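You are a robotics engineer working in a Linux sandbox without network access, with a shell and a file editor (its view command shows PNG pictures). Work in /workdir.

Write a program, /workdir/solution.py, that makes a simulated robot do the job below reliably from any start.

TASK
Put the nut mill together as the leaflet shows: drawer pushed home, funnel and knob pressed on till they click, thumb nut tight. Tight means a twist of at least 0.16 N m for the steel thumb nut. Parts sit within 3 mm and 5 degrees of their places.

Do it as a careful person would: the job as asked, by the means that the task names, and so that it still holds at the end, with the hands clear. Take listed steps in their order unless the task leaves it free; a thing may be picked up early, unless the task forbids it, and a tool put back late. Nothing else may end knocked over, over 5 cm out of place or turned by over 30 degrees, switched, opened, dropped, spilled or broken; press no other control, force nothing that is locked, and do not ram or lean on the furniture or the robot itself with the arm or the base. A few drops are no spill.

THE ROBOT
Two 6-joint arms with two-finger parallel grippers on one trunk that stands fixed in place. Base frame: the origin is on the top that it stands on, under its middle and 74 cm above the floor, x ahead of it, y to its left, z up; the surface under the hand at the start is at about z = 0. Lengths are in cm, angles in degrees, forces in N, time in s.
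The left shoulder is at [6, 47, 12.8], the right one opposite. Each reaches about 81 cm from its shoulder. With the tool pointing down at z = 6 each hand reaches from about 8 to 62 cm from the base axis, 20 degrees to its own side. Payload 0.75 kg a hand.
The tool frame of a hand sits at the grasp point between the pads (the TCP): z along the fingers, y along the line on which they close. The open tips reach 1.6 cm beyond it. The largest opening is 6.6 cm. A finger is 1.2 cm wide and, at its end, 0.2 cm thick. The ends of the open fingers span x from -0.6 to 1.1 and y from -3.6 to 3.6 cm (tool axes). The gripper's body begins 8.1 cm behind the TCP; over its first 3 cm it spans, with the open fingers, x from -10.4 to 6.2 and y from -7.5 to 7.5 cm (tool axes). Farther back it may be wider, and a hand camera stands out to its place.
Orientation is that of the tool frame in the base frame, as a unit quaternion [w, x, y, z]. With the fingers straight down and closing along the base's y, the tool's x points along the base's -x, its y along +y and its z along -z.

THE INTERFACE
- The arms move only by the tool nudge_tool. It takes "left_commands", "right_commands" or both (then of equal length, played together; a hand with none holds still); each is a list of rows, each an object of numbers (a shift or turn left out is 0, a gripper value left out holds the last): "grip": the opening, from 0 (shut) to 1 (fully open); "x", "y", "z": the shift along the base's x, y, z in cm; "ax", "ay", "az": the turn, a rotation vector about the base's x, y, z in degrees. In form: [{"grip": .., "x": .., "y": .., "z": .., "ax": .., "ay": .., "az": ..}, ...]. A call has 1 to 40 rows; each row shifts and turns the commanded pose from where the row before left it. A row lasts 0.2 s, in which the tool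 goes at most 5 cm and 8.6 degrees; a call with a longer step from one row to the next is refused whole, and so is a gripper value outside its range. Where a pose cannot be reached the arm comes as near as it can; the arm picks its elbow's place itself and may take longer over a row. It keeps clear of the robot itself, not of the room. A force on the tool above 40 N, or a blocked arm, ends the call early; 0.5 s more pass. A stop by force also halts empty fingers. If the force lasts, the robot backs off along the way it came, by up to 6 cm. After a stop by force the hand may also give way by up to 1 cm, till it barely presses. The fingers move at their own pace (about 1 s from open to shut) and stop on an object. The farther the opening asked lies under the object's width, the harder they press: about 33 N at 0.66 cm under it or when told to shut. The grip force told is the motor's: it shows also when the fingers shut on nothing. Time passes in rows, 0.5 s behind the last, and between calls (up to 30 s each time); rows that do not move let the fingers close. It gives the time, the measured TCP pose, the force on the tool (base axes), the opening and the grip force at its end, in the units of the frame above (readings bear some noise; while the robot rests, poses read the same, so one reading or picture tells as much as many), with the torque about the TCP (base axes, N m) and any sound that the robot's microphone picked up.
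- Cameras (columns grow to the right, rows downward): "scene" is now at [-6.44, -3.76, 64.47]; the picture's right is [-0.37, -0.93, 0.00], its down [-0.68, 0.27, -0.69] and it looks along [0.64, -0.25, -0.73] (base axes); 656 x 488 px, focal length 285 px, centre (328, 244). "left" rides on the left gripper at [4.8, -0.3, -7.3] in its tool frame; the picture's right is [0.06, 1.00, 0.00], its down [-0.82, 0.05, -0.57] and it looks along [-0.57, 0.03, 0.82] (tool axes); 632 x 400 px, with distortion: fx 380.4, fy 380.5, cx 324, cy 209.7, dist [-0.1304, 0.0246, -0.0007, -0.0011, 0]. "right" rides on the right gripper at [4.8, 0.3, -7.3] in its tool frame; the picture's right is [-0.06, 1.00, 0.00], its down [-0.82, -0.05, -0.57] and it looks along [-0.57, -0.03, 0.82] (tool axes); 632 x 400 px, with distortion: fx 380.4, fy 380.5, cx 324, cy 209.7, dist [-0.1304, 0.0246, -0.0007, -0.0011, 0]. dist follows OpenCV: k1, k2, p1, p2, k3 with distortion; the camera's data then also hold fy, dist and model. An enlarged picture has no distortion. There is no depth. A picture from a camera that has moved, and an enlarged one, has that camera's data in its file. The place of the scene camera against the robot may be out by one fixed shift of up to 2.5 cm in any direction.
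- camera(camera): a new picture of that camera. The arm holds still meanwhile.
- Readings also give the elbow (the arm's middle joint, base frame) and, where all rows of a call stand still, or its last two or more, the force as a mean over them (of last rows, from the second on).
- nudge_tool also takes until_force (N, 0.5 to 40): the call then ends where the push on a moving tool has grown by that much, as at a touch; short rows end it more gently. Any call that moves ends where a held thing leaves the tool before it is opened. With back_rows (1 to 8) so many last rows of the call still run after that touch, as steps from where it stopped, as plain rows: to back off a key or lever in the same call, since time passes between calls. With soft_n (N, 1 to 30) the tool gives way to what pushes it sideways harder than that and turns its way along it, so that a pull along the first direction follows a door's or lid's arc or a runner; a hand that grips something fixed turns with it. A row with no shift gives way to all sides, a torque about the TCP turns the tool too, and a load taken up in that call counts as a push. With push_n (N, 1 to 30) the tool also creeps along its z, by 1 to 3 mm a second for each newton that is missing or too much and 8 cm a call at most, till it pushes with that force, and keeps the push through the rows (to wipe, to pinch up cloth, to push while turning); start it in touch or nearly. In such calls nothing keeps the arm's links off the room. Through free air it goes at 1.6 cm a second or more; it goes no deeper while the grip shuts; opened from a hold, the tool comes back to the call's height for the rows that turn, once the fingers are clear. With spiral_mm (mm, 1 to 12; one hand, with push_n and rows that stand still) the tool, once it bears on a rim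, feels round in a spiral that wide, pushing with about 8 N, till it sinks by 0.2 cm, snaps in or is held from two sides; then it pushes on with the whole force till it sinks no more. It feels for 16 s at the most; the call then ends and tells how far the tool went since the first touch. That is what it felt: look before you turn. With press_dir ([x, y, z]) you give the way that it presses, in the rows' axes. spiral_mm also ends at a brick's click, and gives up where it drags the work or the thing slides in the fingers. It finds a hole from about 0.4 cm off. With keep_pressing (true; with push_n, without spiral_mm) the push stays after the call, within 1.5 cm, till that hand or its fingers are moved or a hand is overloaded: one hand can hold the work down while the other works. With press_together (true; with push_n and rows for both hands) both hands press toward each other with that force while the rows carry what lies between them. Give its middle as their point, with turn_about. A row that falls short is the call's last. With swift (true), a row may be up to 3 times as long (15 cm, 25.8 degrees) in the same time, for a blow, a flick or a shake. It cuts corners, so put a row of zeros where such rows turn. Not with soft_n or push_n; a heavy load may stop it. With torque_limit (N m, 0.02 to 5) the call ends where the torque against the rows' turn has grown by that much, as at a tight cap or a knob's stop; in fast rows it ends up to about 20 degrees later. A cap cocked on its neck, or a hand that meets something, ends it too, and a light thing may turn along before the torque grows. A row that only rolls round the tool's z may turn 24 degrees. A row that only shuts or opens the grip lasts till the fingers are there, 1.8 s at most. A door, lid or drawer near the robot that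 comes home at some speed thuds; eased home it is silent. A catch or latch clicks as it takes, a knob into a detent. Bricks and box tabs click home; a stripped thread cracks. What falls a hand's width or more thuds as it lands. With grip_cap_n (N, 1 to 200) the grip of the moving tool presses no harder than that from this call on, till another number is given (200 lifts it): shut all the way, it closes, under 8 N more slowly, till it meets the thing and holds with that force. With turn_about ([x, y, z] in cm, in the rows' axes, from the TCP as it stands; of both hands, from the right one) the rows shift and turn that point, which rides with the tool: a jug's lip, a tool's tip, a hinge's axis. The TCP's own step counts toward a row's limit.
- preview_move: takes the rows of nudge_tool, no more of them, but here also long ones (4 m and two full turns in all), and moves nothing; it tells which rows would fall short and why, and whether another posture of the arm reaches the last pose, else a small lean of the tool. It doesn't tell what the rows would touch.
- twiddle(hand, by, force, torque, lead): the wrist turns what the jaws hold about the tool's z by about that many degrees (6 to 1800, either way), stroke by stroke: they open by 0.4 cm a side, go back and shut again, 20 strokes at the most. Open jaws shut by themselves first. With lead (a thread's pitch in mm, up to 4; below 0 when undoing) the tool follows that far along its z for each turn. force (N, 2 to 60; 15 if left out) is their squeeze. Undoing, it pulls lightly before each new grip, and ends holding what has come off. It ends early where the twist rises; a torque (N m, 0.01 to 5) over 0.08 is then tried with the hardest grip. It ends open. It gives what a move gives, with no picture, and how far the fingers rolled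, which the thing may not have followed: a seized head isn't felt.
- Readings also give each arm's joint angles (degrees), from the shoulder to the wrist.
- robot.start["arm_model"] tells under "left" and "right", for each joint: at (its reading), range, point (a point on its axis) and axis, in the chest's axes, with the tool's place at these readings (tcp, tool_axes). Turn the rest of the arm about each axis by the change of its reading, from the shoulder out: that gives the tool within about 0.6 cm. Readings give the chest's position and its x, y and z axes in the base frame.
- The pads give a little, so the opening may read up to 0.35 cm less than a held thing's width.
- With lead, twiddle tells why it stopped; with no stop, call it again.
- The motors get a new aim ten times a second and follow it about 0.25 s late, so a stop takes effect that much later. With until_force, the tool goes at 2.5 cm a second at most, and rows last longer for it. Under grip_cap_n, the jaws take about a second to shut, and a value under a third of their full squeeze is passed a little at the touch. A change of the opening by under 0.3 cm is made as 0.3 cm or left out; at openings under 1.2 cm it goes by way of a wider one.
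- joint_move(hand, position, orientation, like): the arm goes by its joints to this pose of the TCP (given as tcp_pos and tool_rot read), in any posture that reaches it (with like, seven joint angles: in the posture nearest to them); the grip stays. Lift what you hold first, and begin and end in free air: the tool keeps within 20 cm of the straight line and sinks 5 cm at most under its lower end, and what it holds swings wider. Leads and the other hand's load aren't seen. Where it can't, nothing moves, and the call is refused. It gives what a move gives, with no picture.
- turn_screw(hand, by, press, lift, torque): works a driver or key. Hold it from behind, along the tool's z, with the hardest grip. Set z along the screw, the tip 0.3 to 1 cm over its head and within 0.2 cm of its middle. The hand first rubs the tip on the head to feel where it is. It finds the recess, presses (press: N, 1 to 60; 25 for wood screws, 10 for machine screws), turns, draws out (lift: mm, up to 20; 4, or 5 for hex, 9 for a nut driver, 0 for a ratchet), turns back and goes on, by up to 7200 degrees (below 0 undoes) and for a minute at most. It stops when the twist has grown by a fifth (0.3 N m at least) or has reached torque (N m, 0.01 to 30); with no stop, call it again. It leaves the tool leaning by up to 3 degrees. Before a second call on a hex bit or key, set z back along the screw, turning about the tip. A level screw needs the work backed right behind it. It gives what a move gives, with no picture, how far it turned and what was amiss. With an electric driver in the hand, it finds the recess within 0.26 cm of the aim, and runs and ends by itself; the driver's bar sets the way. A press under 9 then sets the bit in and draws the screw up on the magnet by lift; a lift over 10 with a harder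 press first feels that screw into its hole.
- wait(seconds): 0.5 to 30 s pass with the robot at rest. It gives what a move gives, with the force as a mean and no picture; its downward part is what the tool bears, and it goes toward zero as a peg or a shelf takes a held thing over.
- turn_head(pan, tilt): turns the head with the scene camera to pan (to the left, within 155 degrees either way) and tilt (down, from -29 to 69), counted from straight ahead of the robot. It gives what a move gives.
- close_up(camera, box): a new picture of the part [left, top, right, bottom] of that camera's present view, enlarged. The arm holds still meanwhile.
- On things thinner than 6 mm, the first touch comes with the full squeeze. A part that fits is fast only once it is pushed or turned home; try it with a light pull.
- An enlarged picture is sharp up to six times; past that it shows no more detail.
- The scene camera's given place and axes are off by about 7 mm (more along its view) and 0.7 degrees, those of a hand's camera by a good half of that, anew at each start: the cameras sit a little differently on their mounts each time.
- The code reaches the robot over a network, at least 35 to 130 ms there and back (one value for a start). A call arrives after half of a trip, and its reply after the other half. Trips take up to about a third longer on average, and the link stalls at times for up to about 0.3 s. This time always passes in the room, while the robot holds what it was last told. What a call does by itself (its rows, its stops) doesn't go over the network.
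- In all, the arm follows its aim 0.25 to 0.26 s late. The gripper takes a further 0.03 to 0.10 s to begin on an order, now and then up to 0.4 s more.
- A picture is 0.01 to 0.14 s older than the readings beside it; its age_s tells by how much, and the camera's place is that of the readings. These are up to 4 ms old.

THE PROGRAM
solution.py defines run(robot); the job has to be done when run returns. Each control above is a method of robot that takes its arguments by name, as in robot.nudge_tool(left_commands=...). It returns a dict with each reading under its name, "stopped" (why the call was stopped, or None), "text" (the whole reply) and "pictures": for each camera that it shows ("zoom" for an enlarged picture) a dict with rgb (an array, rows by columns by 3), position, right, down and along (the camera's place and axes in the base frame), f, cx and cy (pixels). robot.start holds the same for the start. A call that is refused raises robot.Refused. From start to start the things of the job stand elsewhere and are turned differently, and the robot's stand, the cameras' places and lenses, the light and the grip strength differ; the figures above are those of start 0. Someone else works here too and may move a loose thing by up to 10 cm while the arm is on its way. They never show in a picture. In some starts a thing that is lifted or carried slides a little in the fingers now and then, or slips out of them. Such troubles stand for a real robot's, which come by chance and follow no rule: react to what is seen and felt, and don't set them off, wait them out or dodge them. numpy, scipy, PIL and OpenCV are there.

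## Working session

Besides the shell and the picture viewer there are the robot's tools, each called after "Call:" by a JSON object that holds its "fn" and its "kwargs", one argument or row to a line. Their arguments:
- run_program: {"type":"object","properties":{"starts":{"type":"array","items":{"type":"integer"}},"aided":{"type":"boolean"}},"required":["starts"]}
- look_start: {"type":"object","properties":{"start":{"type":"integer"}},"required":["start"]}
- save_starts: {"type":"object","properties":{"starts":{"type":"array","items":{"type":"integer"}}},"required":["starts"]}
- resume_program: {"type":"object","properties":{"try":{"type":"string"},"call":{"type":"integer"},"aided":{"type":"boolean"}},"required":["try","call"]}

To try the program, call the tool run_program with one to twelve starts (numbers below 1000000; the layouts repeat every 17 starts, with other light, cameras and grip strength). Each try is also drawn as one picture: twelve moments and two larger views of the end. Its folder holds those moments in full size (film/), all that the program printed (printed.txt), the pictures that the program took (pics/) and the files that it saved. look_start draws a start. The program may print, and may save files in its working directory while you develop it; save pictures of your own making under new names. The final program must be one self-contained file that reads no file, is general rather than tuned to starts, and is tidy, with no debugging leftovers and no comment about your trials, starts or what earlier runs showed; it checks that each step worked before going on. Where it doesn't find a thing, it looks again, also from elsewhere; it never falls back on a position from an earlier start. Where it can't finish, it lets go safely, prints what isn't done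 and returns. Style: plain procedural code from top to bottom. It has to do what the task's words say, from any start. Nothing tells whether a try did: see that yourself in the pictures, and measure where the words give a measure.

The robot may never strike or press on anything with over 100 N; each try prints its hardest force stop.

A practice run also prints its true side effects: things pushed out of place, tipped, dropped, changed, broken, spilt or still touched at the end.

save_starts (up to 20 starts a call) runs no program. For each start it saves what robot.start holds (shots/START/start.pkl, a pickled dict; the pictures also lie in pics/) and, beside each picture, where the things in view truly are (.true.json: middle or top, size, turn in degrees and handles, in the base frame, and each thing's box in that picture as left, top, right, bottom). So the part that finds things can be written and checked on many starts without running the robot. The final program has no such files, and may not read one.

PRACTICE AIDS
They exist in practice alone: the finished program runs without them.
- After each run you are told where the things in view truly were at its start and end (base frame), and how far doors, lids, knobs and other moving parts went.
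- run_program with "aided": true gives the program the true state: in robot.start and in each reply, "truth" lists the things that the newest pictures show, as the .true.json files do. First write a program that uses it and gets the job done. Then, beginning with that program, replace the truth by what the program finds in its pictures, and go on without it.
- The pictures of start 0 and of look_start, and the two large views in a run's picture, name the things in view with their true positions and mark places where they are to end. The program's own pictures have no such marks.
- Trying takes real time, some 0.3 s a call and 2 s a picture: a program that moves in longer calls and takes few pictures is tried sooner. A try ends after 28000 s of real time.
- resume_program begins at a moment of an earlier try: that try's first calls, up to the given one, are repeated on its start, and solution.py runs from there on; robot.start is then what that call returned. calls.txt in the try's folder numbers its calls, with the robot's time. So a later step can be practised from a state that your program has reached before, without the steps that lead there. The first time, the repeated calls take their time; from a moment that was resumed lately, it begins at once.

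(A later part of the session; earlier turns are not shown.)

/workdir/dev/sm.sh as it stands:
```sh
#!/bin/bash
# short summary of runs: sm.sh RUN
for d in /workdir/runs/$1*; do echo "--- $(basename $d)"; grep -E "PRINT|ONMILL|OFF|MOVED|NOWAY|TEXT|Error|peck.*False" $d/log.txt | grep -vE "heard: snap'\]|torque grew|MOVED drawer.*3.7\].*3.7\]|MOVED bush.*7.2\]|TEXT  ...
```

Call:
{"fn": "run_program", "kwargs": {
  "starts": [67,72,73,74,75,76,77,78,79,80,81,82],
  "aided": true
}}

```text
start 67: the program ran to its end; ended at 1629 s after 882 calls; force stops 0; side effects: none; picture: runs/046_start67/film.png
truly, at the start (base frame, cm): red mill body middle [31.6, -17.6, 9.2], turned -87.0 degrees; wooden mill drawer middle [21.4, 6.3, 2.3], turned 69.0 degrees; toothed ring middle [33.9, 5.2, 1.5], turned -91.0 degrees; brass bush middle [41.6, 10.0, 0.5], turned 83.0 degrees; grinding cone middle [43.7, -3.5, 4.3], turned 22.0 degrees; iron crank middle [2.3, -28.6, 1.1], turned 113.0 degrees; black washer middle [21.0, -32.7, 0.4], turned 153.0 degrees; cream feed funnel middle [40.0, -39.7, 3.2], turned 159.0 degrees; wooden crank knob middle [24.7, -45.5, 1.6], turned 141.0 degrees; steel thumb nut middle [47.1, -17.5, 0.8], turned 4.0 degrees; long sleeve middle [46.0, 46.5, 5.6], turned 90.0 degrees; steel spout middle [38.7, 42.7, 2.0], turned 90.0 degrees; hopper middle [44.5, 33.0, 3.9], turned 90.0 degrees; long sleeve middle [46.0, 64.5, 5.6], turned 90.0 degrees; peg board middle [46.0, 55.5, 1.5], turned -90.0 degrees; green portion slide middle [29.5, 35.3, 1.6], turned 0.0 degrees
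truly, at the end (base frame, cm): red mill body middle [31.6, -17.6, 9.2], turned -87.0 degrees; wooden mill drawer middle [33.6, -17.4, 3.7], turned -87.0 degrees; toothed ring middle [35.5, -17.4, 9.0], turned -87.0 degrees; brass bush middle [35.5, -17.4, 7.2], turned 29.0 degrees; grinding cone middle [35.5, -17.4, 12.0], turned 3.0 degrees; iron crank middle [35.7, -21.5, 15.8], turned -87.0 degrees; black washer middle [35.6, -17.4, 16.8], turned 153.0 degrees; cream feed funnel middle [35.5, -17.4, 10.7], turned 179.0 degrees; wooden crank knob middle [35.9, -26.0, 16.9], turned 174.0 degrees; steel thumb nut middle [35.5, -17.4, 18.0], turned 153.0 degrees; long sleeve middle [46.0, 46.5, 5.6], turned 90.0 degrees; steel spout middle [38.7, 42.7, 2.0], turned 90.0 degrees; green portion slide middle [29.5, 35.3, 1.6], turned 0.0 degrees; hopper middle [44.5, 33.0, 3.9], turned 90.0 degrees; filler base middle [27.5, 55.5, 8.7], turned -90.0 degrees; green hopper lid middle [29.5, 23.0, 1.6], turned 90.0 degrees

start 72: the program ran to its end; ended at 1315 s after 825 calls; force stops 0; side effects: none; picture: runs/046_start72/film.png
truly, at the start (base frame, cm): red mill body middle [33.5, -15.9, 9.2], turned -88.0 degrees; wooden mill drawer middle [29.6, -0.5, 2.3], turned -90.0 degrees; toothed ring middle [44.5, -0.1, 1.5], turned 130.0 degrees; brass bush middle [33.0, 8.3, 0.5], turned -160.0 degrees; grinding cone middle [43.5, 13.2, 4.3], turned -122.0 degrees; iron crank middle [37.4, -48.8, 1.1], turned 1.0 degrees; black washer middle [46.2, -29.2, 0.4], turned 152.0 degrees; cream feed funnel middle [34.6, -37.3, 3.2], turned 106.0 degrees; wooden crank knob middle [13.3, -32.3, 1.6], turned -89.0 degrees; steel thumb nut middle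 [18.2, -27.5, 0.8], turned 20.0 degrees; green hopper lid middle [29.5, 23.0, 1.6], turned 90.0 degrees; leaflet middle [61.2, -19.4, 13.3], turned -90.0 degrees; hopper middle [44.5, 33.0, 3.9], turned 90.0 degrees; green portion slide middle [29.5, 35.3, 1.6], turned 0.0 degrees
truly, at the end (base frame, cm): red mill body middle [33.5, -15.9, 9.2], turned -88.0 degrees; wooden mill drawer middle [35.4, -16.0, 3.7], turned -88.0 degrees; toothed ring middle [37.3, -15.9, 9.0], turned -88.0 degrees; brass bush middle [37.4, -15.8, 7.2], turned 104.0 degrees; grinding cone middle [37.4, -15.8, 12.0], turned -179.0 degrees; iron crank middle [37.5, -19.9, 15.8], turned -89.0 degrees; black washer middle [37.4, -15.9, 16.8], turned -91.0 degrees; cream feed funnel middle [37.4, -15.8, 10.7], turned 67.0 degrees; wooden crank knob middle [37.6, -24.5, 16.9], turned -138.0 degrees; steel thumb nut middle [37.4, -15.8, 18.0], turned 0.0 degrees; long sleeve middle [46.0, 46.5, 5.6], turned 90.0 degrees; steel spout middle [38.7, 42.7, 2.0], turned 90.0 degrees; filler base middle [27.5, 55.5, 8.7], turned -90.0 degrees; green portion slide middle [29.5, 35.3, 1.6], turned 0.0 degrees; hopper middle [44.5, 33.0, 3.9], turned 90.0 degrees; peg board middle [46.0, 55.5, 1.5], turned -90.0 degrees

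start 73: the program ran to its end; ended at 1959 s after 1224 calls; force stops 9, the hardest at 49 N; side effects: none; picture: runs/046_start73/film.png
truly, at the start (base frame, cm): red mill body middle [30.8, -16.1, 9.2], turned -88.0 degrees; wooden mill drawer middle [35.7, 0.6, 2.3], turned -94.0 degrees; toothed ring middle [22.4, 12.0, 1.5], turned 11.0 degrees; brass bush middle [46.0, -0.1, 0.5], turned -173.0 degrees; grinding cone middle [35.4, 11.2, 4.3], turned 16.0 degrees; iron crank middle [34.3, -51.3, 1.1], turned 162.0 degrees; black washer middle [9.6, -25.9, 0.4], turned 43.0 degrees; cream feed funnel middle [38.9, -39.9, 3.2], turned 99.0 degrees; wooden crank knob middle [25.6, -35.6, 1.6], turned -14.0 degrees; steel thumb nut middle [24.9, -28.0, 0.8], turned 144.0 degrees; long sleeve middle [46.0, 46.5, 5.6], turned 90.0 degrees; steel spout middle [38.7, 42.7, 2.0], turned 90.0 degrees; hopper middle [44.5, 33.0, 3.9], turned 90.0 degrees; peg board middle [46.0, 55.5, 1.5], turned -90.0 degrees; long sleeve middle [46.0, 64.5, 5.6], turned 90.0 degrees; green portion slide middle [29.5, 35.3, 1.6], turned 0.0 degrees
truly, at the end (base frame, cm): red mill body middle [30.8, -16.1, 9.2], turned -88.0 degrees; wooden mill drawer middle [32.8, -16.0, 3.7], turned -88.0 degrees; toothed ring middle [34.7, -16.0, 9.0], turned 92.0 degrees; grinding cone middle [34.7, -16.0, 12.0], turned 2.0 degrees; iron crank middle [34.8, -20.1, 15.0], turned -88.0 degrees; black washer middle [34.7, -16.0, 16.8], turned 25.0 degrees; cream feed funnel middle [34.7, -16.0, 10.7], turned 121.0 degrees; wooden crank knob middle [34.8, -24.6, 17.4], turned 127.0 degrees; steel thumb nut middle [34.7, -16.0, 18.0], turned -26.0 degrees; long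 sleeve middle [46.0, 46.5, 5.6], turned 90.0 degrees; steel spout middle [38.7, 42.7, 2.0], turned 90.0 degrees; filler base middle [27.5, 55.5, 8.7], turned -90.0 degrees; green portion slide middle [29.5, 35.3, 1.6], turned 0.0 degrees; hopper middle [44.5, 33.0, 3.9], turned 90.0 degrees; long sleeve middle [46.0, 64.5, 5.6], turned 90.0 degrees; peg board middle [46.0, 55.5, 1.5], turned -90.0 degrees

start 74: the program ran to its end; ended at 1258 s after 780 calls; force stops 0; side effects: none; picture: runs/046_start74/film.png
truly, at the start (base frame, cm): red mill body middle [26.6, -17.6, 9.2], turned -94.0 degrees; wooden mill drawer middle [20.2, -0.1, 2.3], turned 87.0 degrees; toothed ring middle [37.7, -0.6, 1.5], turned -41.0 degrees; grinding cone middle [30.2, 10.0, 4.3], turned 104.0 degrees; iron crank middle [20.8, -39.1, 1.1], turned 161.0 degrees; black washer middle [12.5, -31.0, 0.4], turned -46.0 degrees; cream feed funnel middle [36.0, -38.5, 3.2], turned 71.0 degrees; wooden crank knob middle [6.7, -21.9, 1.6], turned 51.0 degrees; steel thumb nut middle [23.8, -32.1, 0.8], turned -74.0 degrees; long sleeve middle [41.0, 46.5, 5.6], turned 90.0 degrees; steel spout middle [33.7, 42.7, 2.0], turned 90.0 degrees; hopper middle [39.5, 33.0, 3.9], turned 90.0 degrees; peg board middle [41.0, 55.5, 1.5], turned -90.0 degrees; leaflet middle [56.9, 55.5, 13.3], turned -90.0 degrees; long sleeve middle [41.0, 64.5, 5.6], turned 90.0 degrees; green portion slide middle [24.5, 35.3, 1.6], turned 0.0 degrees
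truly, at the end (base frame, cm): red mill body middle [26.6, -17.6, 9.2], turned -94.0 degrees; wooden mill drawer middle [28.6, -17.8, 3.7], turned -94.0 degrees; toothed ring middle [30.5, -17.9, 9.0], turned -94.0 degrees; brass bush middle [30.6, -17.9, 7.2], turned -55.0 degrees; grinding cone middle [30.6, -17.9, 12.0], turned -94.0 degrees; iron crank middle [30.3, -22.0, 15.8], turned -94.0 degrees; black washer middle [30.6, -18.0, 16.8], turned -97.0 degrees; cream feed funnel middle [30.5, -17.9, 10.7], turned 84.0 degrees; wooden crank knob middle [30.0, -26.5, 16.9], turned -3.0 degrees; steel thumb nut middle [30.5, -17.9, 18.0], turned -17.0 degrees; long sleeve middle [41.0, 46.5, 5.6], turned 90.0 degrees; steel spout middle [33.7, 42.7, 2.0], turned 90.0 degrees; hopper middle [39.5, 33.0, 3.9], turned 90.0 degrees; green portion slide middle [24.5, 35.3, 1.6], turned 0.0 degrees; filler base middle [22.5, 55.5, 8.7], turned -90.0 degrees; peg board middle [41.0, 55.5, 1.5], turned -90.0 degrees

start 75: the program ran to its end; ended at 1738 s after 1040 calls; force stops 0; side effects: none; picture: runs/046_start75/film.png
truly, at the start (base frame, cm): red mill body middle [28.8, -19.7, 9.2], turned -97.0 degrees; wooden mill drawer middle [16.5, 6.7, 2.3], turned -116.0 degrees; toothed ring middle [38.2, -5.1, 1.5], turned -91.0 degrees; brass bush middle [40.7, 1.4, 0.5], turned -5.0 degrees; grinding cone middle [42.6, 10.0, 4.3], turned 33.0 degrees; iron crank middle [30.5, -50.0, 1.1], turned -105.0 degrees; black washer middle [27.1, -35.0, 0.4], turned 88.0 degrees; cream feed funnel middle [42.7, -41.1, 3.2], turned -82.0 degrees; wooden crank knob middle [12.0, -31.4, 1.6], turned 161.0 degrees; steel thumb nut middle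 [16.0, -7.6, 0.8], turned -100.0 degrees; long sleeve middle [46.0, 46.5, 5.6], turned 90.0 degrees; steel spout middle [38.7, 42.7, 2.0], turned 90.0 degrees; hopper middle [44.5, 33.0, 3.9], turned 90.0 degrees; peg board middle [46.0, 55.5, 1.5], turned -90.0 degrees; long sleeve middle [46.0, 64.5, 5.6], turned 90.0 degrees; green portion slide middle [29.5, 35.3, 1.6], turned 0.0 degrees
truly, at the end (base frame, cm): red mill body middle [28.8, -19.7, 9.2], turned -97.0 degrees; wooden mill drawer middle [30.7, -20.0, 3.7], turned -97.0 degrees; toothed ring middle [32.7, -20.2, 9.0], turned -96.0 degrees; brass bush middle [32.7, -20.2, 7.2], turned -72.0 degrees; grinding cone middle [32.7, -20.2, 12.0], turned 179.0 degrees; iron crank middle [32.6, -24.3, 15.8], turned -91.0 degrees; black washer middle [32.7, -20.2, 16.8], turned 123.0 degrees; cream feed funnel middle [32.7, -20.2, 10.7], turned -66.0 degrees; wooden crank knob middle [13.7, -32.4, 1.3], turned 153.0 degrees; steel thumb nut middle [32.7, -20.2, 18.0], turned -129.0 degrees; long sleeve middle [46.0, 46.5, 5.6], turned 90.0 degrees; steel spout middle [38.7, 42.7, 2.0], turned 90.0 degrees; filler base middle [27.5, 55.5, 8.7], turned -90.0 degrees; green portion slide middle [29.5, 35.3, 1.6], turned 0.0 degrees; hopper middle [44.5, 33.0, 3.9], turned 90.0 degrees; long sleeve middle [46.0, 64.5, 5.6], turned 90.0 degrees

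start 76: the program ran to its end; ended at 2084 s after 1119 calls; force stops 2, the hardest at 40 N; side effects: none; picture: runs/046_start76/film.png
truly, at the start (base frame, cm): red mill body middle [28.8, -13.3, 9.2], turned -87.0 degrees; wooden mill drawer middle [16.2, 4.5, 2.3], turned 95.0 degrees; toothed ring middle [32.1, 1.0, 1.5], turned 83.0 degrees; brass bush middle [16.4, 14.5, 0.5], turned 53.0 degrees; grinding cone middle [30.2, 9.4, 4.3], turned 39.0 degrees; iron crank middle [27.1, -28.8, 1.1], turned -90.0 degrees; black washer middle [25.2, -40.2, 0.4], turned 157.0 degrees; cream feed funnel middle [38.5, -35.8, 3.2], turned 111.0 degrees; wooden crank knob middle [9.7, -15.4, 1.6], turned 137.0 degrees; steel thumb nut middle [8.1, -31.3, 0.8], turned 116.0 degrees; long sleeve middle [41.0, 46.5, 5.6], turned 90.0 degrees; steel spout middle [33.7, 42.7, 2.0], turned 90.0 degrees; hopper middle [39.5, 33.0, 3.9], turned 90.0 degrees; peg board middle [41.0, 55.5, 1.5], turned -90.0 degrees; leaflet middle [56.9, 55.5, 13.3], turned -90.0 degrees; long sleeve middle [41.0, 64.5, 5.6], turned 90.0 degrees
truly, at the end (base frame, cm): red mill body middle [28.8, -13.3, 9.2], turned -87.0 degrees; wooden mill drawer middle [30.7, -13.1, 3.7], turned -87.0 degrees; toothed ring middle [32.7, -13.1, 9.0], turned 92.0 degrees; grinding cone middle [32.7, -13.1, 12.0], turned 96.0 degrees; iron crank middle [33.1, -17.2, 15.8], turned -84.0 degrees; black washer middle [32.7, -13.2, 16.8], turned -167.0 degrees; cream feed funnel middle [32.7, -13.1, 10.7], turned 135.0 degrees; wooden crank knob middle [26.5, -24.3, 1.3], turned 83.0 degrees; steel thumb nut middle [32.7, -13.1, 18.0], turned 88.0 degrees; long sleeve middle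 [41.0, 46.5, 5.6], turned 90.0 degrees; steel spout middle [33.7, 42.7, 2.0], turned 90.0 degrees; hopper middle [39.5, 33.0, 3.9], turned 90.0 degrees; green portion slide middle [24.5, 35.3, 1.6], turned 0.0 degrees; filler base middle [22.5, 55.5, 8.7], turned -90.0 degrees; peg board middle [41.0, 55.5, 1.5], turned -90.0 degrees; leaflet middle [56.9, 55.5, 13.3], turned -90.0 degrees

start 77: the program ran to its end; ended at 1765 s after 1016 calls; force stops 0; side effects: none; picture: runs/046_start77/film.png
truly, at the start (base frame, cm): red mill body middle [34.4, -21.2, 9.2], turned -99.0 degrees; wooden mill drawer middle [28.5, 0.4, 2.3], turned 46.0 degrees; toothed ring middle [44.7, -5.1, 1.5], turned -103.0 degrees; brass bush middle [15.6, -13.6, 0.5], turned -22.0 degrees; grinding cone middle [41.1, 10.5, 4.3], turned -83.0 degrees; iron crank middle [29.8, -37.3, 1.1], turned -9.0 degrees; black washer middle [19.6, -12.5, 0.4], turned -86.0 degrees; cream feed funnel middle [43.0, -39.7, 3.2], turned 92.0 degrees; wooden crank knob middle [18.1, -32.8, 1.6], turned -126.0 degrees; steel thumb nut middle [18.2, -26.6, 0.8], turned -147.0 degrees; long sleeve middle [46.0, 41.5, 5.6], turned 90.0 degrees; long sleeve middle [46.0, 59.5, 5.6], turned 90.0 degrees; steel spout middle [38.7, 37.7, 2.0], turned 90.0 degrees; peg board middle [46.0, 50.5, 1.5], turned -90.0 degrees; leaflet middle [61.9, 50.5, 13.3], turned -90.0 degrees; filler base middle [27.5, 50.5, 8.7], turned -90.0 degrees
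truly, at the end (base frame, cm): red mill body middle [34.5, -21.2, 9.2], turned -99.0 degrees; wooden mill drawer middle [36.4, -21.5, 3.7], turned -99.0 degrees; toothed ring middle [38.3, -21.8, 9.0], turned -100.0 degrees; grinding cone middle [38.3, -21.8, 12.0], turned 80.0 degrees; iron crank middle [37.6, -25.8, 15.8], turned -100.0 degrees; black washer middle [38.4, -21.8, 16.8], turned -142.0 degrees; cream feed funnel middle [38.3, -21.8, 10.7], turned 67.0 degrees; wooden crank knob middle [36.8, -30.3, 16.9], turned 70.0 degrees; steel thumb nut middle [38.3, -21.8, 18.0], turned -176.0 degrees; long sleeve middle [46.0, 41.5, 5.6], turned 90.0 degrees; filler base middle [27.5, 50.5, 8.7], turned -90.0 degrees; steel spout middle [38.7, 37.7, 2.0], turned 90.0 degrees; long sleeve middle [46.0, 59.5, 5.6], turned 90.0 degrees; green portion slide middle [29.5, 30.3, 1.6], turned 0.0 degrees; peg board middle [46.0, 50.5, 1.5], turned -90.0 degrees; hopper middle [44.5, 28.0, 3.9], turned 90.0 degrees

start 78: the program ran to its end; ended at 1274 s after 756 calls; force stops 0; side effects: none; picture: runs/046_start78/film.png
truly, at the start (base frame, cm): red mill body middle [31.4, -18.1, 9.2], turned -91.0 degrees; wooden mill drawer middle [21.8, 6.5, 2.3], turned -27.0 degrees; toothed ring middle [42.6, 14.2, 1.5], turned 177.0 degrees; grinding cone middle [37.3, -5.0, 4.3], turned 0.0 degrees; iron crank middle [46.8, -47.4, 1.1], turned -71.0 degrees; black washer middle [21.7, -50.0, 0.4], turned 48.0 degrees; cream feed funnel middle [44.7, -33.3, 3.2], turned 90.0 degrees; wooden crank knob middle [27.5, -43.2, 1.6], turned 78.0 degrees; steel thumb nut middle [33.1, -34.7, 0.8], turned -26.0 degrees; long sleeve middle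 [46.0, 46.5, 5.6], turned 90.0 degrees; steel spout middle [38.7, 42.7, 2.0], turned 90.0 degrees; hopper middle [44.5, 33.0, 3.9], turned 90.0 degrees; long sleeve middle [46.0, 64.5, 5.6], turned 90.0 degrees; peg board middle [46.0, 55.5, 1.5], turned -90.0 degrees; green portion slide middle [29.5, 35.3, 1.6], turned 0.0 degrees; leaflet middle [61.8, 55.5, 13.3], turned -90.0 degrees
truly, at the end (base frame, cm): red mill body middle [31.4, -18.1, 9.2], turned -91.0 degrees; wooden mill drawer middle [33.3, -18.1, 3.7], turned -91.0 degrees; toothed ring middle [35.3, -18.2, 9.0], turned 89.0 degrees; brass bush middle [35.3, -18.2, 7.2], turned -58.0 degrees; grinding cone middle [35.3, -18.2, 12.0], turned -1.0 degrees; iron crank middle [35.2, -22.3, 15.8], turned -92.0 degrees; black washer middle [35.4, -18.2, 16.8], turned 80.0 degrees; cream feed funnel middle [35.3, -18.2, 10.7], turned 68.0 degrees; wooden crank knob middle [35.1, -26.8, 16.9], turned 106.0 degrees; steel thumb nut middle [35.3, -18.2, 18.0], turned -27.0 degrees; long sleeve middle [46.0, 46.5, 5.6], turned 90.0 degrees; steel spout middle [38.7, 42.7, 2.0], turned 90.0 degrees; filler base middle [27.5, 55.5, 8.7], turned -90.0 degrees; green portion slide middle [29.5, 35.3, 1.6], turned 0.0 degrees; hopper middle [44.5, 33.0, 3.9], turned 90.0 degrees; long sleeve middle [46.0, 64.5, 5.6], turned 90.0 degrees

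start 79: the program ran to its end; ended at 2497 s after 1058 calls; force stops 0; side effects: none; picture: runs/046_start79/film.png
truly, at the start (base frame, cm): red mill body middle [31.3, -10.2, 9.2], turned -77.0 degrees; wooden mill drawer middle [20.3, 9.6, 2.3], turned -99.0 degrees; toothed ring middle [46.9, 9.3, 1.5], turned -10.0 degrees; brass bush middle [47.0, -10.2, 0.5], turned -85.0 degrees; grinding cone middle [39.4, 9.3, 4.3], turned 45.0 degrees; iron crank middle [29.1, -31.7, 1.1], turned 28.0 degrees; black washer middle [25.1, -40.5, 0.4], turned -119.0 degrees; cream feed funnel middle [44.4, -31.0, 3.2], turned 91.0 degrees; wooden crank knob middle [18.5, -29.9, 1.6], turned -22.0 degrees; steel thumb nut middle [44.5, -42.3, 0.8], turned -38.0 degrees; green hopper lid middle [29.5, 23.0, 1.6], turned 90.0 degrees; hopper middle [44.5, 33.0, 3.9], turned 90.0 degrees; leaflet middle [61.9, -17.0, 13.3], turned -90.0 degrees; green portion slide middle [29.5, 35.3, 1.6], turned 0.0 degrees; steel spout middle [38.7, 42.7, 2.0], turned 90.0 degrees
truly, at the end (base frame, cm): red mill body middle [31.3, -10.2, 9.2], turned -77.0 degrees; wooden mill drawer middle [33.2, -9.8, 3.7], turned -77.0 degrees; toothed ring middle [35.1, -9.3, 9.0], turned -77.0 degrees; grinding cone middle [1.7, 5.4, 1.3], turned -123.0 degrees; iron crank middle [29.1, -31.7, 1.1], turned 28.0 degrees; black washer middle [25.1, -40.5, 0.4], turned -119.0 degrees; cream feed funnel middle [44.4, -31.0, 3.2], turned 91.0 degrees; wooden crank knob middle [18.5, -29.9, 1.6], turned -22.0 degrees; steel thumb nut middle [44.5, -42.3, 0.8], turned -38.0 degrees; long sleeve middle [46.0, 46.5, 5.6], turned 90.0 degrees; steel spout middle [38.7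, 42.7, 2.0], turned 90.0 degrees; filler base middle [27.5, 55.5, 8.7], turned -90.0 degrees; green portion slide middle [29.5, 35.3, 1.6], turned 0.0 degrees; hopper middle [44.5, 33.0, 3.9], turned 90.0 degrees; peg board middle [46.0, 55.5, 1.5], turned -90.0 degrees; leaflet middle [61.9, 55.5, 13.3], turned -90.0 degrees

start 80: the program ran to its end; ended at 1443 s after 883 calls; force stops 0; side effects: none; picture: runs/046_start80/film.png
truly, at the start (base frame, cm): red mill body middle [33.2, -18.1, 9.2], turned -89.0 degrees; wooden mill drawer middle [21.2, 2.2, 2.3], turned -173.0 degrees; toothed ring middle [43.6, -3.0, 1.5], turned -95.0 degrees; brass bush middle [37.6, 11.0, 0.5], turned 136.0 degrees; grinding cone middle [43.9, 18.0, 4.3], turned 19.0 degrees; iron crank middle [47.7, -46.7, 1.1], turned -175.0 degrees; black washer middle [48.4, -12.9, 0.4], turned -111.0 degrees; cream feed funnel middle [42.0, -35.8, 3.2], turned 82.0 degrees; wooden crank knob middle [48.1, -22.0, 1.6], turned -130.0 degrees; steel thumb nut middle [14.0, -35.0, 0.8], turned 77.0 degrees; green hopper lid middle [29.5, 23.0, 1.6], turned 90.0 degrees; leaflet middle [61.9, -17.0, 13.3], turned -90.0 degrees; hopper middle [44.5, 33.0, 3.9], turned 90.0 degrees; green portion slide middle [29.5, 35.3, 1.6], turned 0.0 degrees
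truly, at the end (base frame, cm): red mill body middle [33.2, -18.1, 9.2], turned -89.0 degrees; wooden mill drawer middle [35.1, -18.0, 3.7], turned -89.0 degrees; toothed ring middle [37.1, -18.0, 9.0], turned -89.0 degrees; brass bush middle [37.1, -18.0, 7.2], turned 101.0 degrees; grinding cone middle [37.1, -18.0, 12.0], turned 1.0 degrees; iron crank middle [37.1, -22.1, 15.8], turned -89.0 degrees; black washer middle [37.1, -18.0, 16.8], turned 81.0 degrees; cream feed funnel middle [37.1, -18.0, 10.7], turned 77.0 degrees; wooden crank knob middle [37.2, -26.6, 16.9], turned -91.0 degrees; steel thumb nut middle [37.1, -18.0, 18.0], turned 58.0 degrees; long sleeve middle [46.0, 46.5, 5.6], turned 90.0 degrees; steel spout middle [38.7, 42.7, 2.0], turned 90.0 degrees; filler base middle [27.5, 55.5, 8.7], turned -90.0 degrees; green portion slide middle [29.5, 35.3, 1.6], turned 0.0 degrees; hopper middle [44.5, 33.0, 3.9], turned 90.0 degrees; long sleeve middle [46.0, 64.5, 5.6], turned 90.0 degrees

start 81: the program ran to its end; ended at 3147 s after 889 calls; force stops 0; side effects: none; picture: runs/046_start81/film.png
truly, at the start (base frame, cm): red mill body middle [32.1, -17.0, 9.2], turned -90.0 degrees; wooden mill drawer middle [31.1, -1.7, 2.3], turned -84.0 degrees; toothed ring middle [44.0, -3.7, 1.5], turned -84.0 degrees; brass bush middle [18.6, 3.1, 0.5], turned -56.0 degrees; grinding cone middle [25.5, 9.2, 4.3], turned -131.0 degrees; iron crank middle [26.0, -36.7, 1.1], turned 138.0 degrees; black washer middle [13.3, -10.0, 0.4], turned -127.0 degrees; cream feed funnel middle [42.1, -35.1, 3.2], turned 2.0 degrees; wooden crank knob middle [7.0, -20.0, 1.6], turned 151.0 degrees; steel thumb nut middle [47.3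, -21.8, 0.8], turned 125.0 degrees; long sleeve middle [46.0, 46.5, 5.6], turned 90.0 degrees; steel spout middle [38.7, 42.7, 2.0], turned 90.0 degrees; hopper middle [44.5, 33.0, 3.9], turned 90.0 degrees; long sleeve middle [46.0, 64.5, 5.6], turned 90.0 degrees; peg board middle [46.0, 55.5, 1.5], turned -90.0 degrees; green portion slide middle [29.5, 35.3, 1.6], turned 0.0 degrees
truly, at the end (base frame, cm): red mill body middle [32.1, -17.0, 9.2], turned -90.0 degrees; wooden mill drawer middle [34.0, -4.8, 5.0], turned -16.0 degrees; toothed ring middle [11.6, 9.1, 1.5], turned -120.0 degrees; brass bush middle [18.6, 3.1, 0.5], turned -56.0 degrees; grinding cone middle [25.5, 9.2, 4.3], turned -131.0 degrees; iron crank middle [26.0, -36.7, 1.1], turned 138.0 degrees; black washer middle [13.3, -10.0, 0.4], turned -127.0 degrees; cream feed funnel middle [42.1, -35.1, 3.2], turned 2.0 degrees; wooden crank knob middle [7.0, -20.0, 1.6], turned 151.0 degrees; steel thumb nut middle [14.7, -3.0, 0.8], turned -174.0 degrees; long sleeve middle [46.0, 46.5, 5.6], turned 90.0 degrees; steel spout middle [38.7, 42.7, 2.0], turned 90.0 degrees; filler base middle [27.5, 55.5, 8.7], turned -90.0 degrees; green portion slide middle [29.5, 35.3, 1.6], turned 0.0 degrees; hopper middle [44.5, 33.0, 3.9], turned 90.0 degrees; long sleeve middle [46.0, 64.5, 5.6], turned 90.0 degrees

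start 82: the program ran to its end; ended at 1317 s after 809 calls; force stops 0; side effects: none; picture: runs/046_start82/film.png
truly, at the start (base frame, cm): red mill body middle [32.9, -17.8, 9.2], turned -88.0 degrees; wooden mill drawer middle [18.2, 1.3, 2.3], turned -115.0 degrees; toothed ring middle [45.5, 4.0, 1.5], turned -32.0 degrees; brass bush middle [47.4, -11.9, 0.5], turned 103.0 degrees; grinding cone middle [41.2, 12.0, 4.3], turned -20.0 degrees; iron crank middle [11.9, -17.3, 1.1], turned -76.0 degrees; cream feed funnel middle [38.6, -39.1, 3.2], turned 100.0 degrees; wooden crank knob middle [23.5, -51.2, 1.6], turned 80.0 degrees; steel thumb nut middle [27.9, -37.3, 0.8], turned -135.0 degrees; long sleeve middle [46.0, 46.5, 5.6], turned 90.0 degrees; steel spout middle [38.7, 42.7, 2.0], turned 90.0 degrees; hopper middle [44.5, 33.0, 3.9], turned 90.0 degrees; peg board middle [46.0, 55.5, 1.5], turned -90.0 degrees; long sleeve middle [46.0, 64.5, 5.6], turned 90.0 degrees; green portion slide middle [29.5, 35.3, 1.6], turned 0.0 degrees; filler base middle [27.5, 55.5, 8.7], turned -90.0 degrees
truly, at the end (base frame, cm): red mill body middle [32.9, -17.8, 9.2], turned -88.0 degrees; wooden mill drawer middle [34.9, -17.7, 3.7], turned -88.0 degrees; toothed ring middle [36.8, -17.7, 9.0], turned -87.0 degrees; brass bush middle [36.8, -17.7, 7.2], turned -21.0 degrees; grinding cone middle [36.8, -17.6, 12.0], turned -88.0 degrees; iron crank middle [37.0, -21.8, 15.8], turned -88.0 degrees; black washer middle [36.9, -17.7, 16.8], turned -86.0 degrees; cream feed funnel middle [36.8, -17.6, 10.7], turned 119.0 degrees; wooden crank knob middle [37.1, -26.3, 16.9], turned -168.0 degrees; steel thumb nut middle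 [36.8, -17.6, 18.0], turned -114.0 degrees; long sleeve middle [46.0, 46.5, 5.6], turned 90.0 degrees; steel spout middle [38.7, 42.7, 2.0], turned 90.0 degrees; filler base middle [27.5, 55.5, 8.7], turned -90.0 degrees; green portion slide middle [29.5, 35.3, 1.6], turned 0.0 degrees; hopper middle [44.5, 33.0, 3.9], turned 90.0 degrees; peg board middle [46.0, 55.5, 1.5], turned -90.0 degrees
```

```bash
cd /workdir; ls; cat dev/sm2.sh; dev/sm2.sh 046 | head -150
```

```text
__pycache__
dev
pics
runs
shots
solution.py
src
src_v1
src_v2
src_v3
src_v4
start0
#!/bin/bash
/workdir/dev/sm.sh $1 | grep -vE "dropped on purpose|MOVED|heard: thud|EXP dropped|ONMILL.*\{\}|NOWAY relay.*(0.6|0.15)$" | sed 's/PRINT //; s/(array(//; s/EXP lies //; s/Trying again: /! /' | cut -c1-125 | uniq -f1 -c | sed 's/^ *1 //'
--- 046_start67
[50] OFF cone 0.08 -0.11 -0.04 0.00 0.00 4.22
[78] !  in row 6 (right hand): the held thing left the tool.
[266] OFF ring 0.18 -0.63 -0.24 -0.00 -0.00 1.32
[267] ring true [33.6 5.4 1.5] tilt 0 | est [33. , 5.2, 1.3]), 0)
[367] cone true [43.5 -3.2 4.3] tilt 0 | est [43.4, -3.5, 4.3]), 0)
[433] OFF nut -2.40 3.37 1.50 163.34 -75.63 0.00
[551] crank true [ 2.5 -28.5 1.1] tilt 0 | est [ 2.2, -28.3, 1.3]), 0)
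[652] !  in row 5 (right hand): the held thing left the tool.
[882] The nut mill is assembled.
[882] SEAT knob -0.05 sup 0.92 0.01 -0.10 -0.03 -0.80 0.16 119.35 true ('0.03 -0.05 -0.21 -99.00', 4) o 129
--- 046_start72
[79] ! the ring is not in the hand.
[134] drawer true [29.7 1.4 2.3] tilt 0 | est [29.6, 1.4, 2. ]), 0)
[232] bush true [32.9 8.5 0.5] tilt 0 | est [32.7, 8.7, 0.5]), 0)
      2 [305] ! the ring needs another hold.
[492] funnel true [ 34.2 -37.6 3.2] tilt 0 | est [ 34.3, -37.6, 3.2]), 0)
[584] crank true [ 41. -46. 1.1] tilt 0 | est [ 41.2, -45.9, 1.1]), 0)
[825] The nut mill is assembled.
[825] SEAT knob 0.06 sup 0.88 0.00 -0.08 -0.01 -0.62 0.08 38.76 true ('0.16 -0.10 -0.21 -50.00', 4) o 119
--- 046_start73
[96] bush true [45.4 -0.2 0.5] tilt 0 | est [45.3, -0.1, 0.5]), 0)
[154] OFF drawer 0.74 0.03 0.66 -0.35 -17.05 -0.24
[154] drawer true [ 18.5 -14.6 3.5] tilt 18 | est [ 18.4, -14.5, 3.3]), 17)
[298] ring true [21.4 12.9 1.5] tilt 0 | est [21.5, 13.2, 1.2]), 0)
[360] peck ring False 1.79
[410] OFF cone 0.84 -4.15 2.87 -30.48 -106.33 1.36
[410] cone true [35.1 18.9 1.3] tilt 94 | est [35. , 18.9, 1.4]), 95)
[598] crank true [ 38.8 -40.8 0.8] tilt 175 | est None
[604] OFF crank 0.80 0.36 0.68 0.00 0.00 3.00
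[638] peck crank False 1.41
[704] nut true [ 17. -28.3 0.8] tilt 180 | est [ 16.8, -28.2, 0.8]), 180)
[868] OFF knob -1.21 0.99 1.64 84.83 7.93 -0.00
[868] knob true [ 21.4 -34.1 1.6] tilt 126 | est [ 21.3, -34.1, 1.2]), 76)
      2 [961] nudge_tool TEXT stopped in row 2 (right hand): the force on the tool passed its limit at 40 N (the readings are
[992] nudge_tool TEXT stopped in row 2 (right hand): the force on the tool passed its limit at 49 N (the readings are from af
[1011] ! the knob is not in its place.
      3 [1037] nudge_tool TEXT stopped in row 2 (right hand): the force on the tool passed its limit at 40 N (the readings ar
[1084] ! the knob is not in its place.
[1093] ! the knob is not where it was.
      3 [1122] nudge_tool TEXT stopped in row 2 (right hand): the force on the tool passed its limit at 40 N (the readings ar
[1171] ! the knob is not in its place.
      5 [1180] ! the knob is not where it was.
[1224] Not done: the knob was not heard to click; the knob was not heard to click; the knob was not heard to click; the knob 
[1216] SEAT knob 1.22 sup 0.81 -0.06 0.03 1.64 -1.78 -2.76 80.55 true ('0.05 -0.20 0.29 -145.00', 4) o 211
--- 046_start74
[247] ONMILL 247 cpu 8 {'bush': ('4.58 1.43 7.46', 0)} o 24
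[247] bush true [ 35.1 -16.6 8. ] tilt 0 | est [ 35.1, -16.5, 8. ]), 0)
[355] ring true [37.6 -5. 1.5] tilt 0 | est [37.8, -5. , 1.3]), 0)
[780] The nut mill is assembled.
[780] SEAT knob -0.09 sup 0.96 -0.00 -0.04 -0.02 -1.38 -0.16 40.07 true ('0.06 0.11 -0.21 91.00', 4) o 99
--- 046_start75
[109] drawer true [ 15.2 -12.1 3.6] tilt 12 | est [ 15.2, -12. , 3.4]), 12)
[200] bush true [40.6 1. 0.5] tilt 0 | est [40.7, 1. , 0.5]), 0)
[300] OFF ring 0.03 1.59 4.18 85.10 -34.85 35.53
[300] ring true [30.1 -7.3 2.8] tilt 90 | est [30.2, -7.2, 2.8]), 90)
[418] cone true [27.9 2.2 1.3] tilt 94 | est None
[468] OFF cone 1.06 -4.00 2.70 -29.45 -106.33 2.02
[567] funnel true [ 39.8 -39. 3.2] tilt 0 | est [ 39.8, -39.1, 3.1]), 0)
[646] crank true [ 30.2 -50.6 1.1] tilt 0 | est [ 30. , -50.6, 1.1]), 0)
[701] washer true [ 27. -35.4 0.4] tilt 0 | est [ 26.9, -35.3, 0.4]), 0)
[854] OFF knob 1.65 0.14 1.31 31.84 -70.62 0.00
[854] knob true [ 13.8 -32.7 1.3] tilt 76 | est [ 13.7, -32.7, 1.2]), 76)
      4 [863] nudge_tool TEXT None ["right hand out of reach, approached as far as the arm can: row 1 (row 1: the arm would m
[867] ! the fingers met something on their way to the knob.
      3 [885] nudge_tool TEXT None ["right hand out of reach, approached as far as the arm can: row 1 (row 1: the arm would m
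      2 [888] ! the fingers met something on their way to the knob.
[925] nudge_tool TEXT None ["right hand out of reach, approached as far as the arm can: row 2 (row 2: the arm would meet the 
[926] nudge_tool TEXT None ["right hand out of reach, approached as far as the arm can: row 1 (row 1: the arm would meet the 
[931] ! the fingers met something on their way to the knob.
[948] nudge_tool TEXT None ["right hand out of reach, approached as far as the arm can: row 2 (row 2: the arm would meet the 
      2 [949] nudge_tool TEXT None ["right hand out of reach, approached as far as the arm can: row 1 (row 1: the arm would m
[951] ! the fingers met something on their way to the knob.
[968] nudge_tool TEXT None ["right hand out of reach, approached as far as the arm can: row 2 (row 2: the arm would meet the 
      4 [969] nudge_tool TEXT None ["right hand out of reach, approached as far as the arm can: row 1 (row 1: the arm would m
[973] ! the fingers met something on their way to the knob.
      4 [990] nudge_tool TEXT None ["right hand out of reach, approached as far as the arm can: row 1 (row 1: the arm would m
[994] ! the fingers met something on their way to the knob.
[1011] nudge_tool TEXT None ["right hand out of reach, approached as far as the arm can: row 2 (row 2: the arm would meet the
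      4 [1012] nudge_tool TEXT None ["right hand out of reach, approached as far as the arm can: row 1 (row 1: the arm would 
[1016] ! the fingers met something on their way to the knob.
[1033] nudge_tool TEXT None ["right hand out of reach, approached as far as the arm can: row 2 (row 2: the arm would meet the
[1034] nudge_tool TEXT None ["right hand out of reach, approached as far as the arm can: row 1 (row 1: the arm would meet the
[1036] ! the fingers met something on their way to the knob.
[1040] Not done: the knob could not be put in its place; not fitted: knob.
[1022] SEAT knob None sup 0.26 6.34 -18.79 -14.20 -46.71 -86.93 -125.65 true ('5.86 -17.34 -15.91 -110.00', 76) o 188
--- 046_start76
[109] crank true [ 26.7 -29.1 1.1] tilt 0 | est [ 26.8, -29.2, 1.1]), 0)
[161] OFF knob -0.34 -1.56 1.82 -47.85 -85.39 0.00
[161] knob true [ 26.5 -24.3 1.3] tilt 76 | est [ 26.5, -24.3, 1.2]), 76)
[161] NOWAY relay knob -0.3
[192] drawer true [16.2 4. 2.3] tilt 0 | est [16.1, 4.1, 2.2]), 0)
      4 [192] NOWAY relay knob -0.3
[388] OFF cone 0.46 -4.20 2.85 -39.15 -106.11 -4.12
[388] cone true [22.7 5.6 1.3] tilt 94 | est [22.5, 5.6, 1.3]), 95)
      2 [388] NOWAY relay knob -0.3
[498] funnel true [ 36. -27.5 3.2] tilt 0 | est [ 36.1, -27.5, 3.2]), 0)
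      4 [498] NOWAY relay knob -0.3
[658] nut true [ 9. -12.1 0.8] tilt 0 | est [ 8.8, -12.3, 0.7]), 0)
      2 [658] NOWAY relay knob -0.3
[754] ! the knob is out of reach.
[761] OFF knob -0.35 -1.56 1.82 -47.93 -85.38 0.00
[761] NOWAY relay knob -0.3
[761] ! the knob is out of reach.
[847] ! the knob needs another hold.
[847] NOWAY relay knob -0.3
[847] ! the knob is out of reach.
[941] ! the knob cannot be found.
[948] OFF knob -0.35 -1.56 1.81 -47.82 -85.40 0.00
[948] NOWAY relay knob -0.3
[948] ! the knob is out of reach.
[955] OFF knob -0.34 -1.54 1.85 -47.82 -85.40 0.00
[955] NOWAY relay knob -0.3
[955] ! the knob is out of reach.
[986] nudge_tool TEXT stopped in row 2 (right hand): the force on the tool passed its limit at 40 N (the readings are from af
[1003] nudge_tool TEXT stopped in row 2 (right hand): the force on the tool passed its limit at 40 N (the readings are from a
[1023] ! the knob is not where it was.
[1110] ! the knob cannot be found.
[1117] OFF knob -0.34 -1.53 1.85 -48.03 -85.37 0.00
[1117] NOWAY relay knob -0.3
[1117] ! the knob is out of reach.
[1119] Not done: the knob was not heard to click; the knob could not be put in its place; not fitted: knob.
[1114] SEAT knob None sup 0.26 0.00 0.00 0.00 0.00 0.00 0.00 true ('2.28 -6.77 -16.41 170.00', 76) o 201
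--- 046_start77
[102] nut true [ 18.4 -27. 0.8] tilt 0 | est [ 18.2, -27. , 0.7]), 0)
[157] drawer true [30.2 -0.6 2.3] tilt 0 | est [30.1, -0.6, 2.1]), 0)
[295] ring true [ 37.3 -10.5 1.5] tilt 180 | est [ 37.3, -10.5, 1.3]), 180)
[428] cone true [31.5 -4.2 1.3] tilt 94 | est None
[449] OFF cone 0.84 4.17 2.71 84.21 -46.15 24.66
[453] ! the cone is not where it was.
[499] OFF cone 0.78 4.27 2.82 84.06 -46.37 24.42
[620] funnel true [ 39.1 -36.5 3.6] tilt 7 | est [ 39.1, -36.6, 3.6]), 7)
[711] crank true [ 29.7 -37.2 1.1] tilt 0 | est [ 29.6, -37.3, 1.1]), 0)
[773] ! the nut needs another hold.
[899] OFF knob -0.15 -1.64 1.75 -42.30 -86.00 -0.00
[899] knob true [ 20.5 -28.8 1.2] tilt 74 | est [ 20.5, -28.9, 1.3]), 76)
[1016] The nut mill is assembled.
[1016] SEAT knob -0.11 sup 0.96 0.03 -0.11 -0.14 -0.24 -0.27 19.25 true ('0.05 -0.20 -0.21 169.00', 4) o 160
--- 046_start78
[105] bush true [ 45.8 -18.5 0.5] tilt 0 | est None
[274] ring true [14.5 -7.7 1.5] tilt 180 | est [14.5, -7.5, 1.3]), 180)
[300] ! the ring needs another hold.
[428] funnel true [ 44.5 -33.1 3.2] tilt 0 | est [ 44.4, -33.2, 3.2]), 0)
[514] crank true [ 45.9 -47.6 1.1] tilt 0 | est [ 45.7, -47.7, 1.1]), 0)
[756] The nut mill is assembled.
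[756] SEAT knob 0.04 sup 0.91 0.00 -0.08 -0.01 -0.46 0.50 118.20 true ('0.05 -0.05 -0.21 -163.00', 4) o 112
--- 046_start79
[57] OFF ring 0.01 0.21 -0.25 0.00 0.00 -22.19
[132] cone true [1.9 5.5 1.3] tilt 94 | est None
[168] drawer true [22. -9.4 3.7] tilt 0 | est [22. , -9.6, 3.4]), 1)
```

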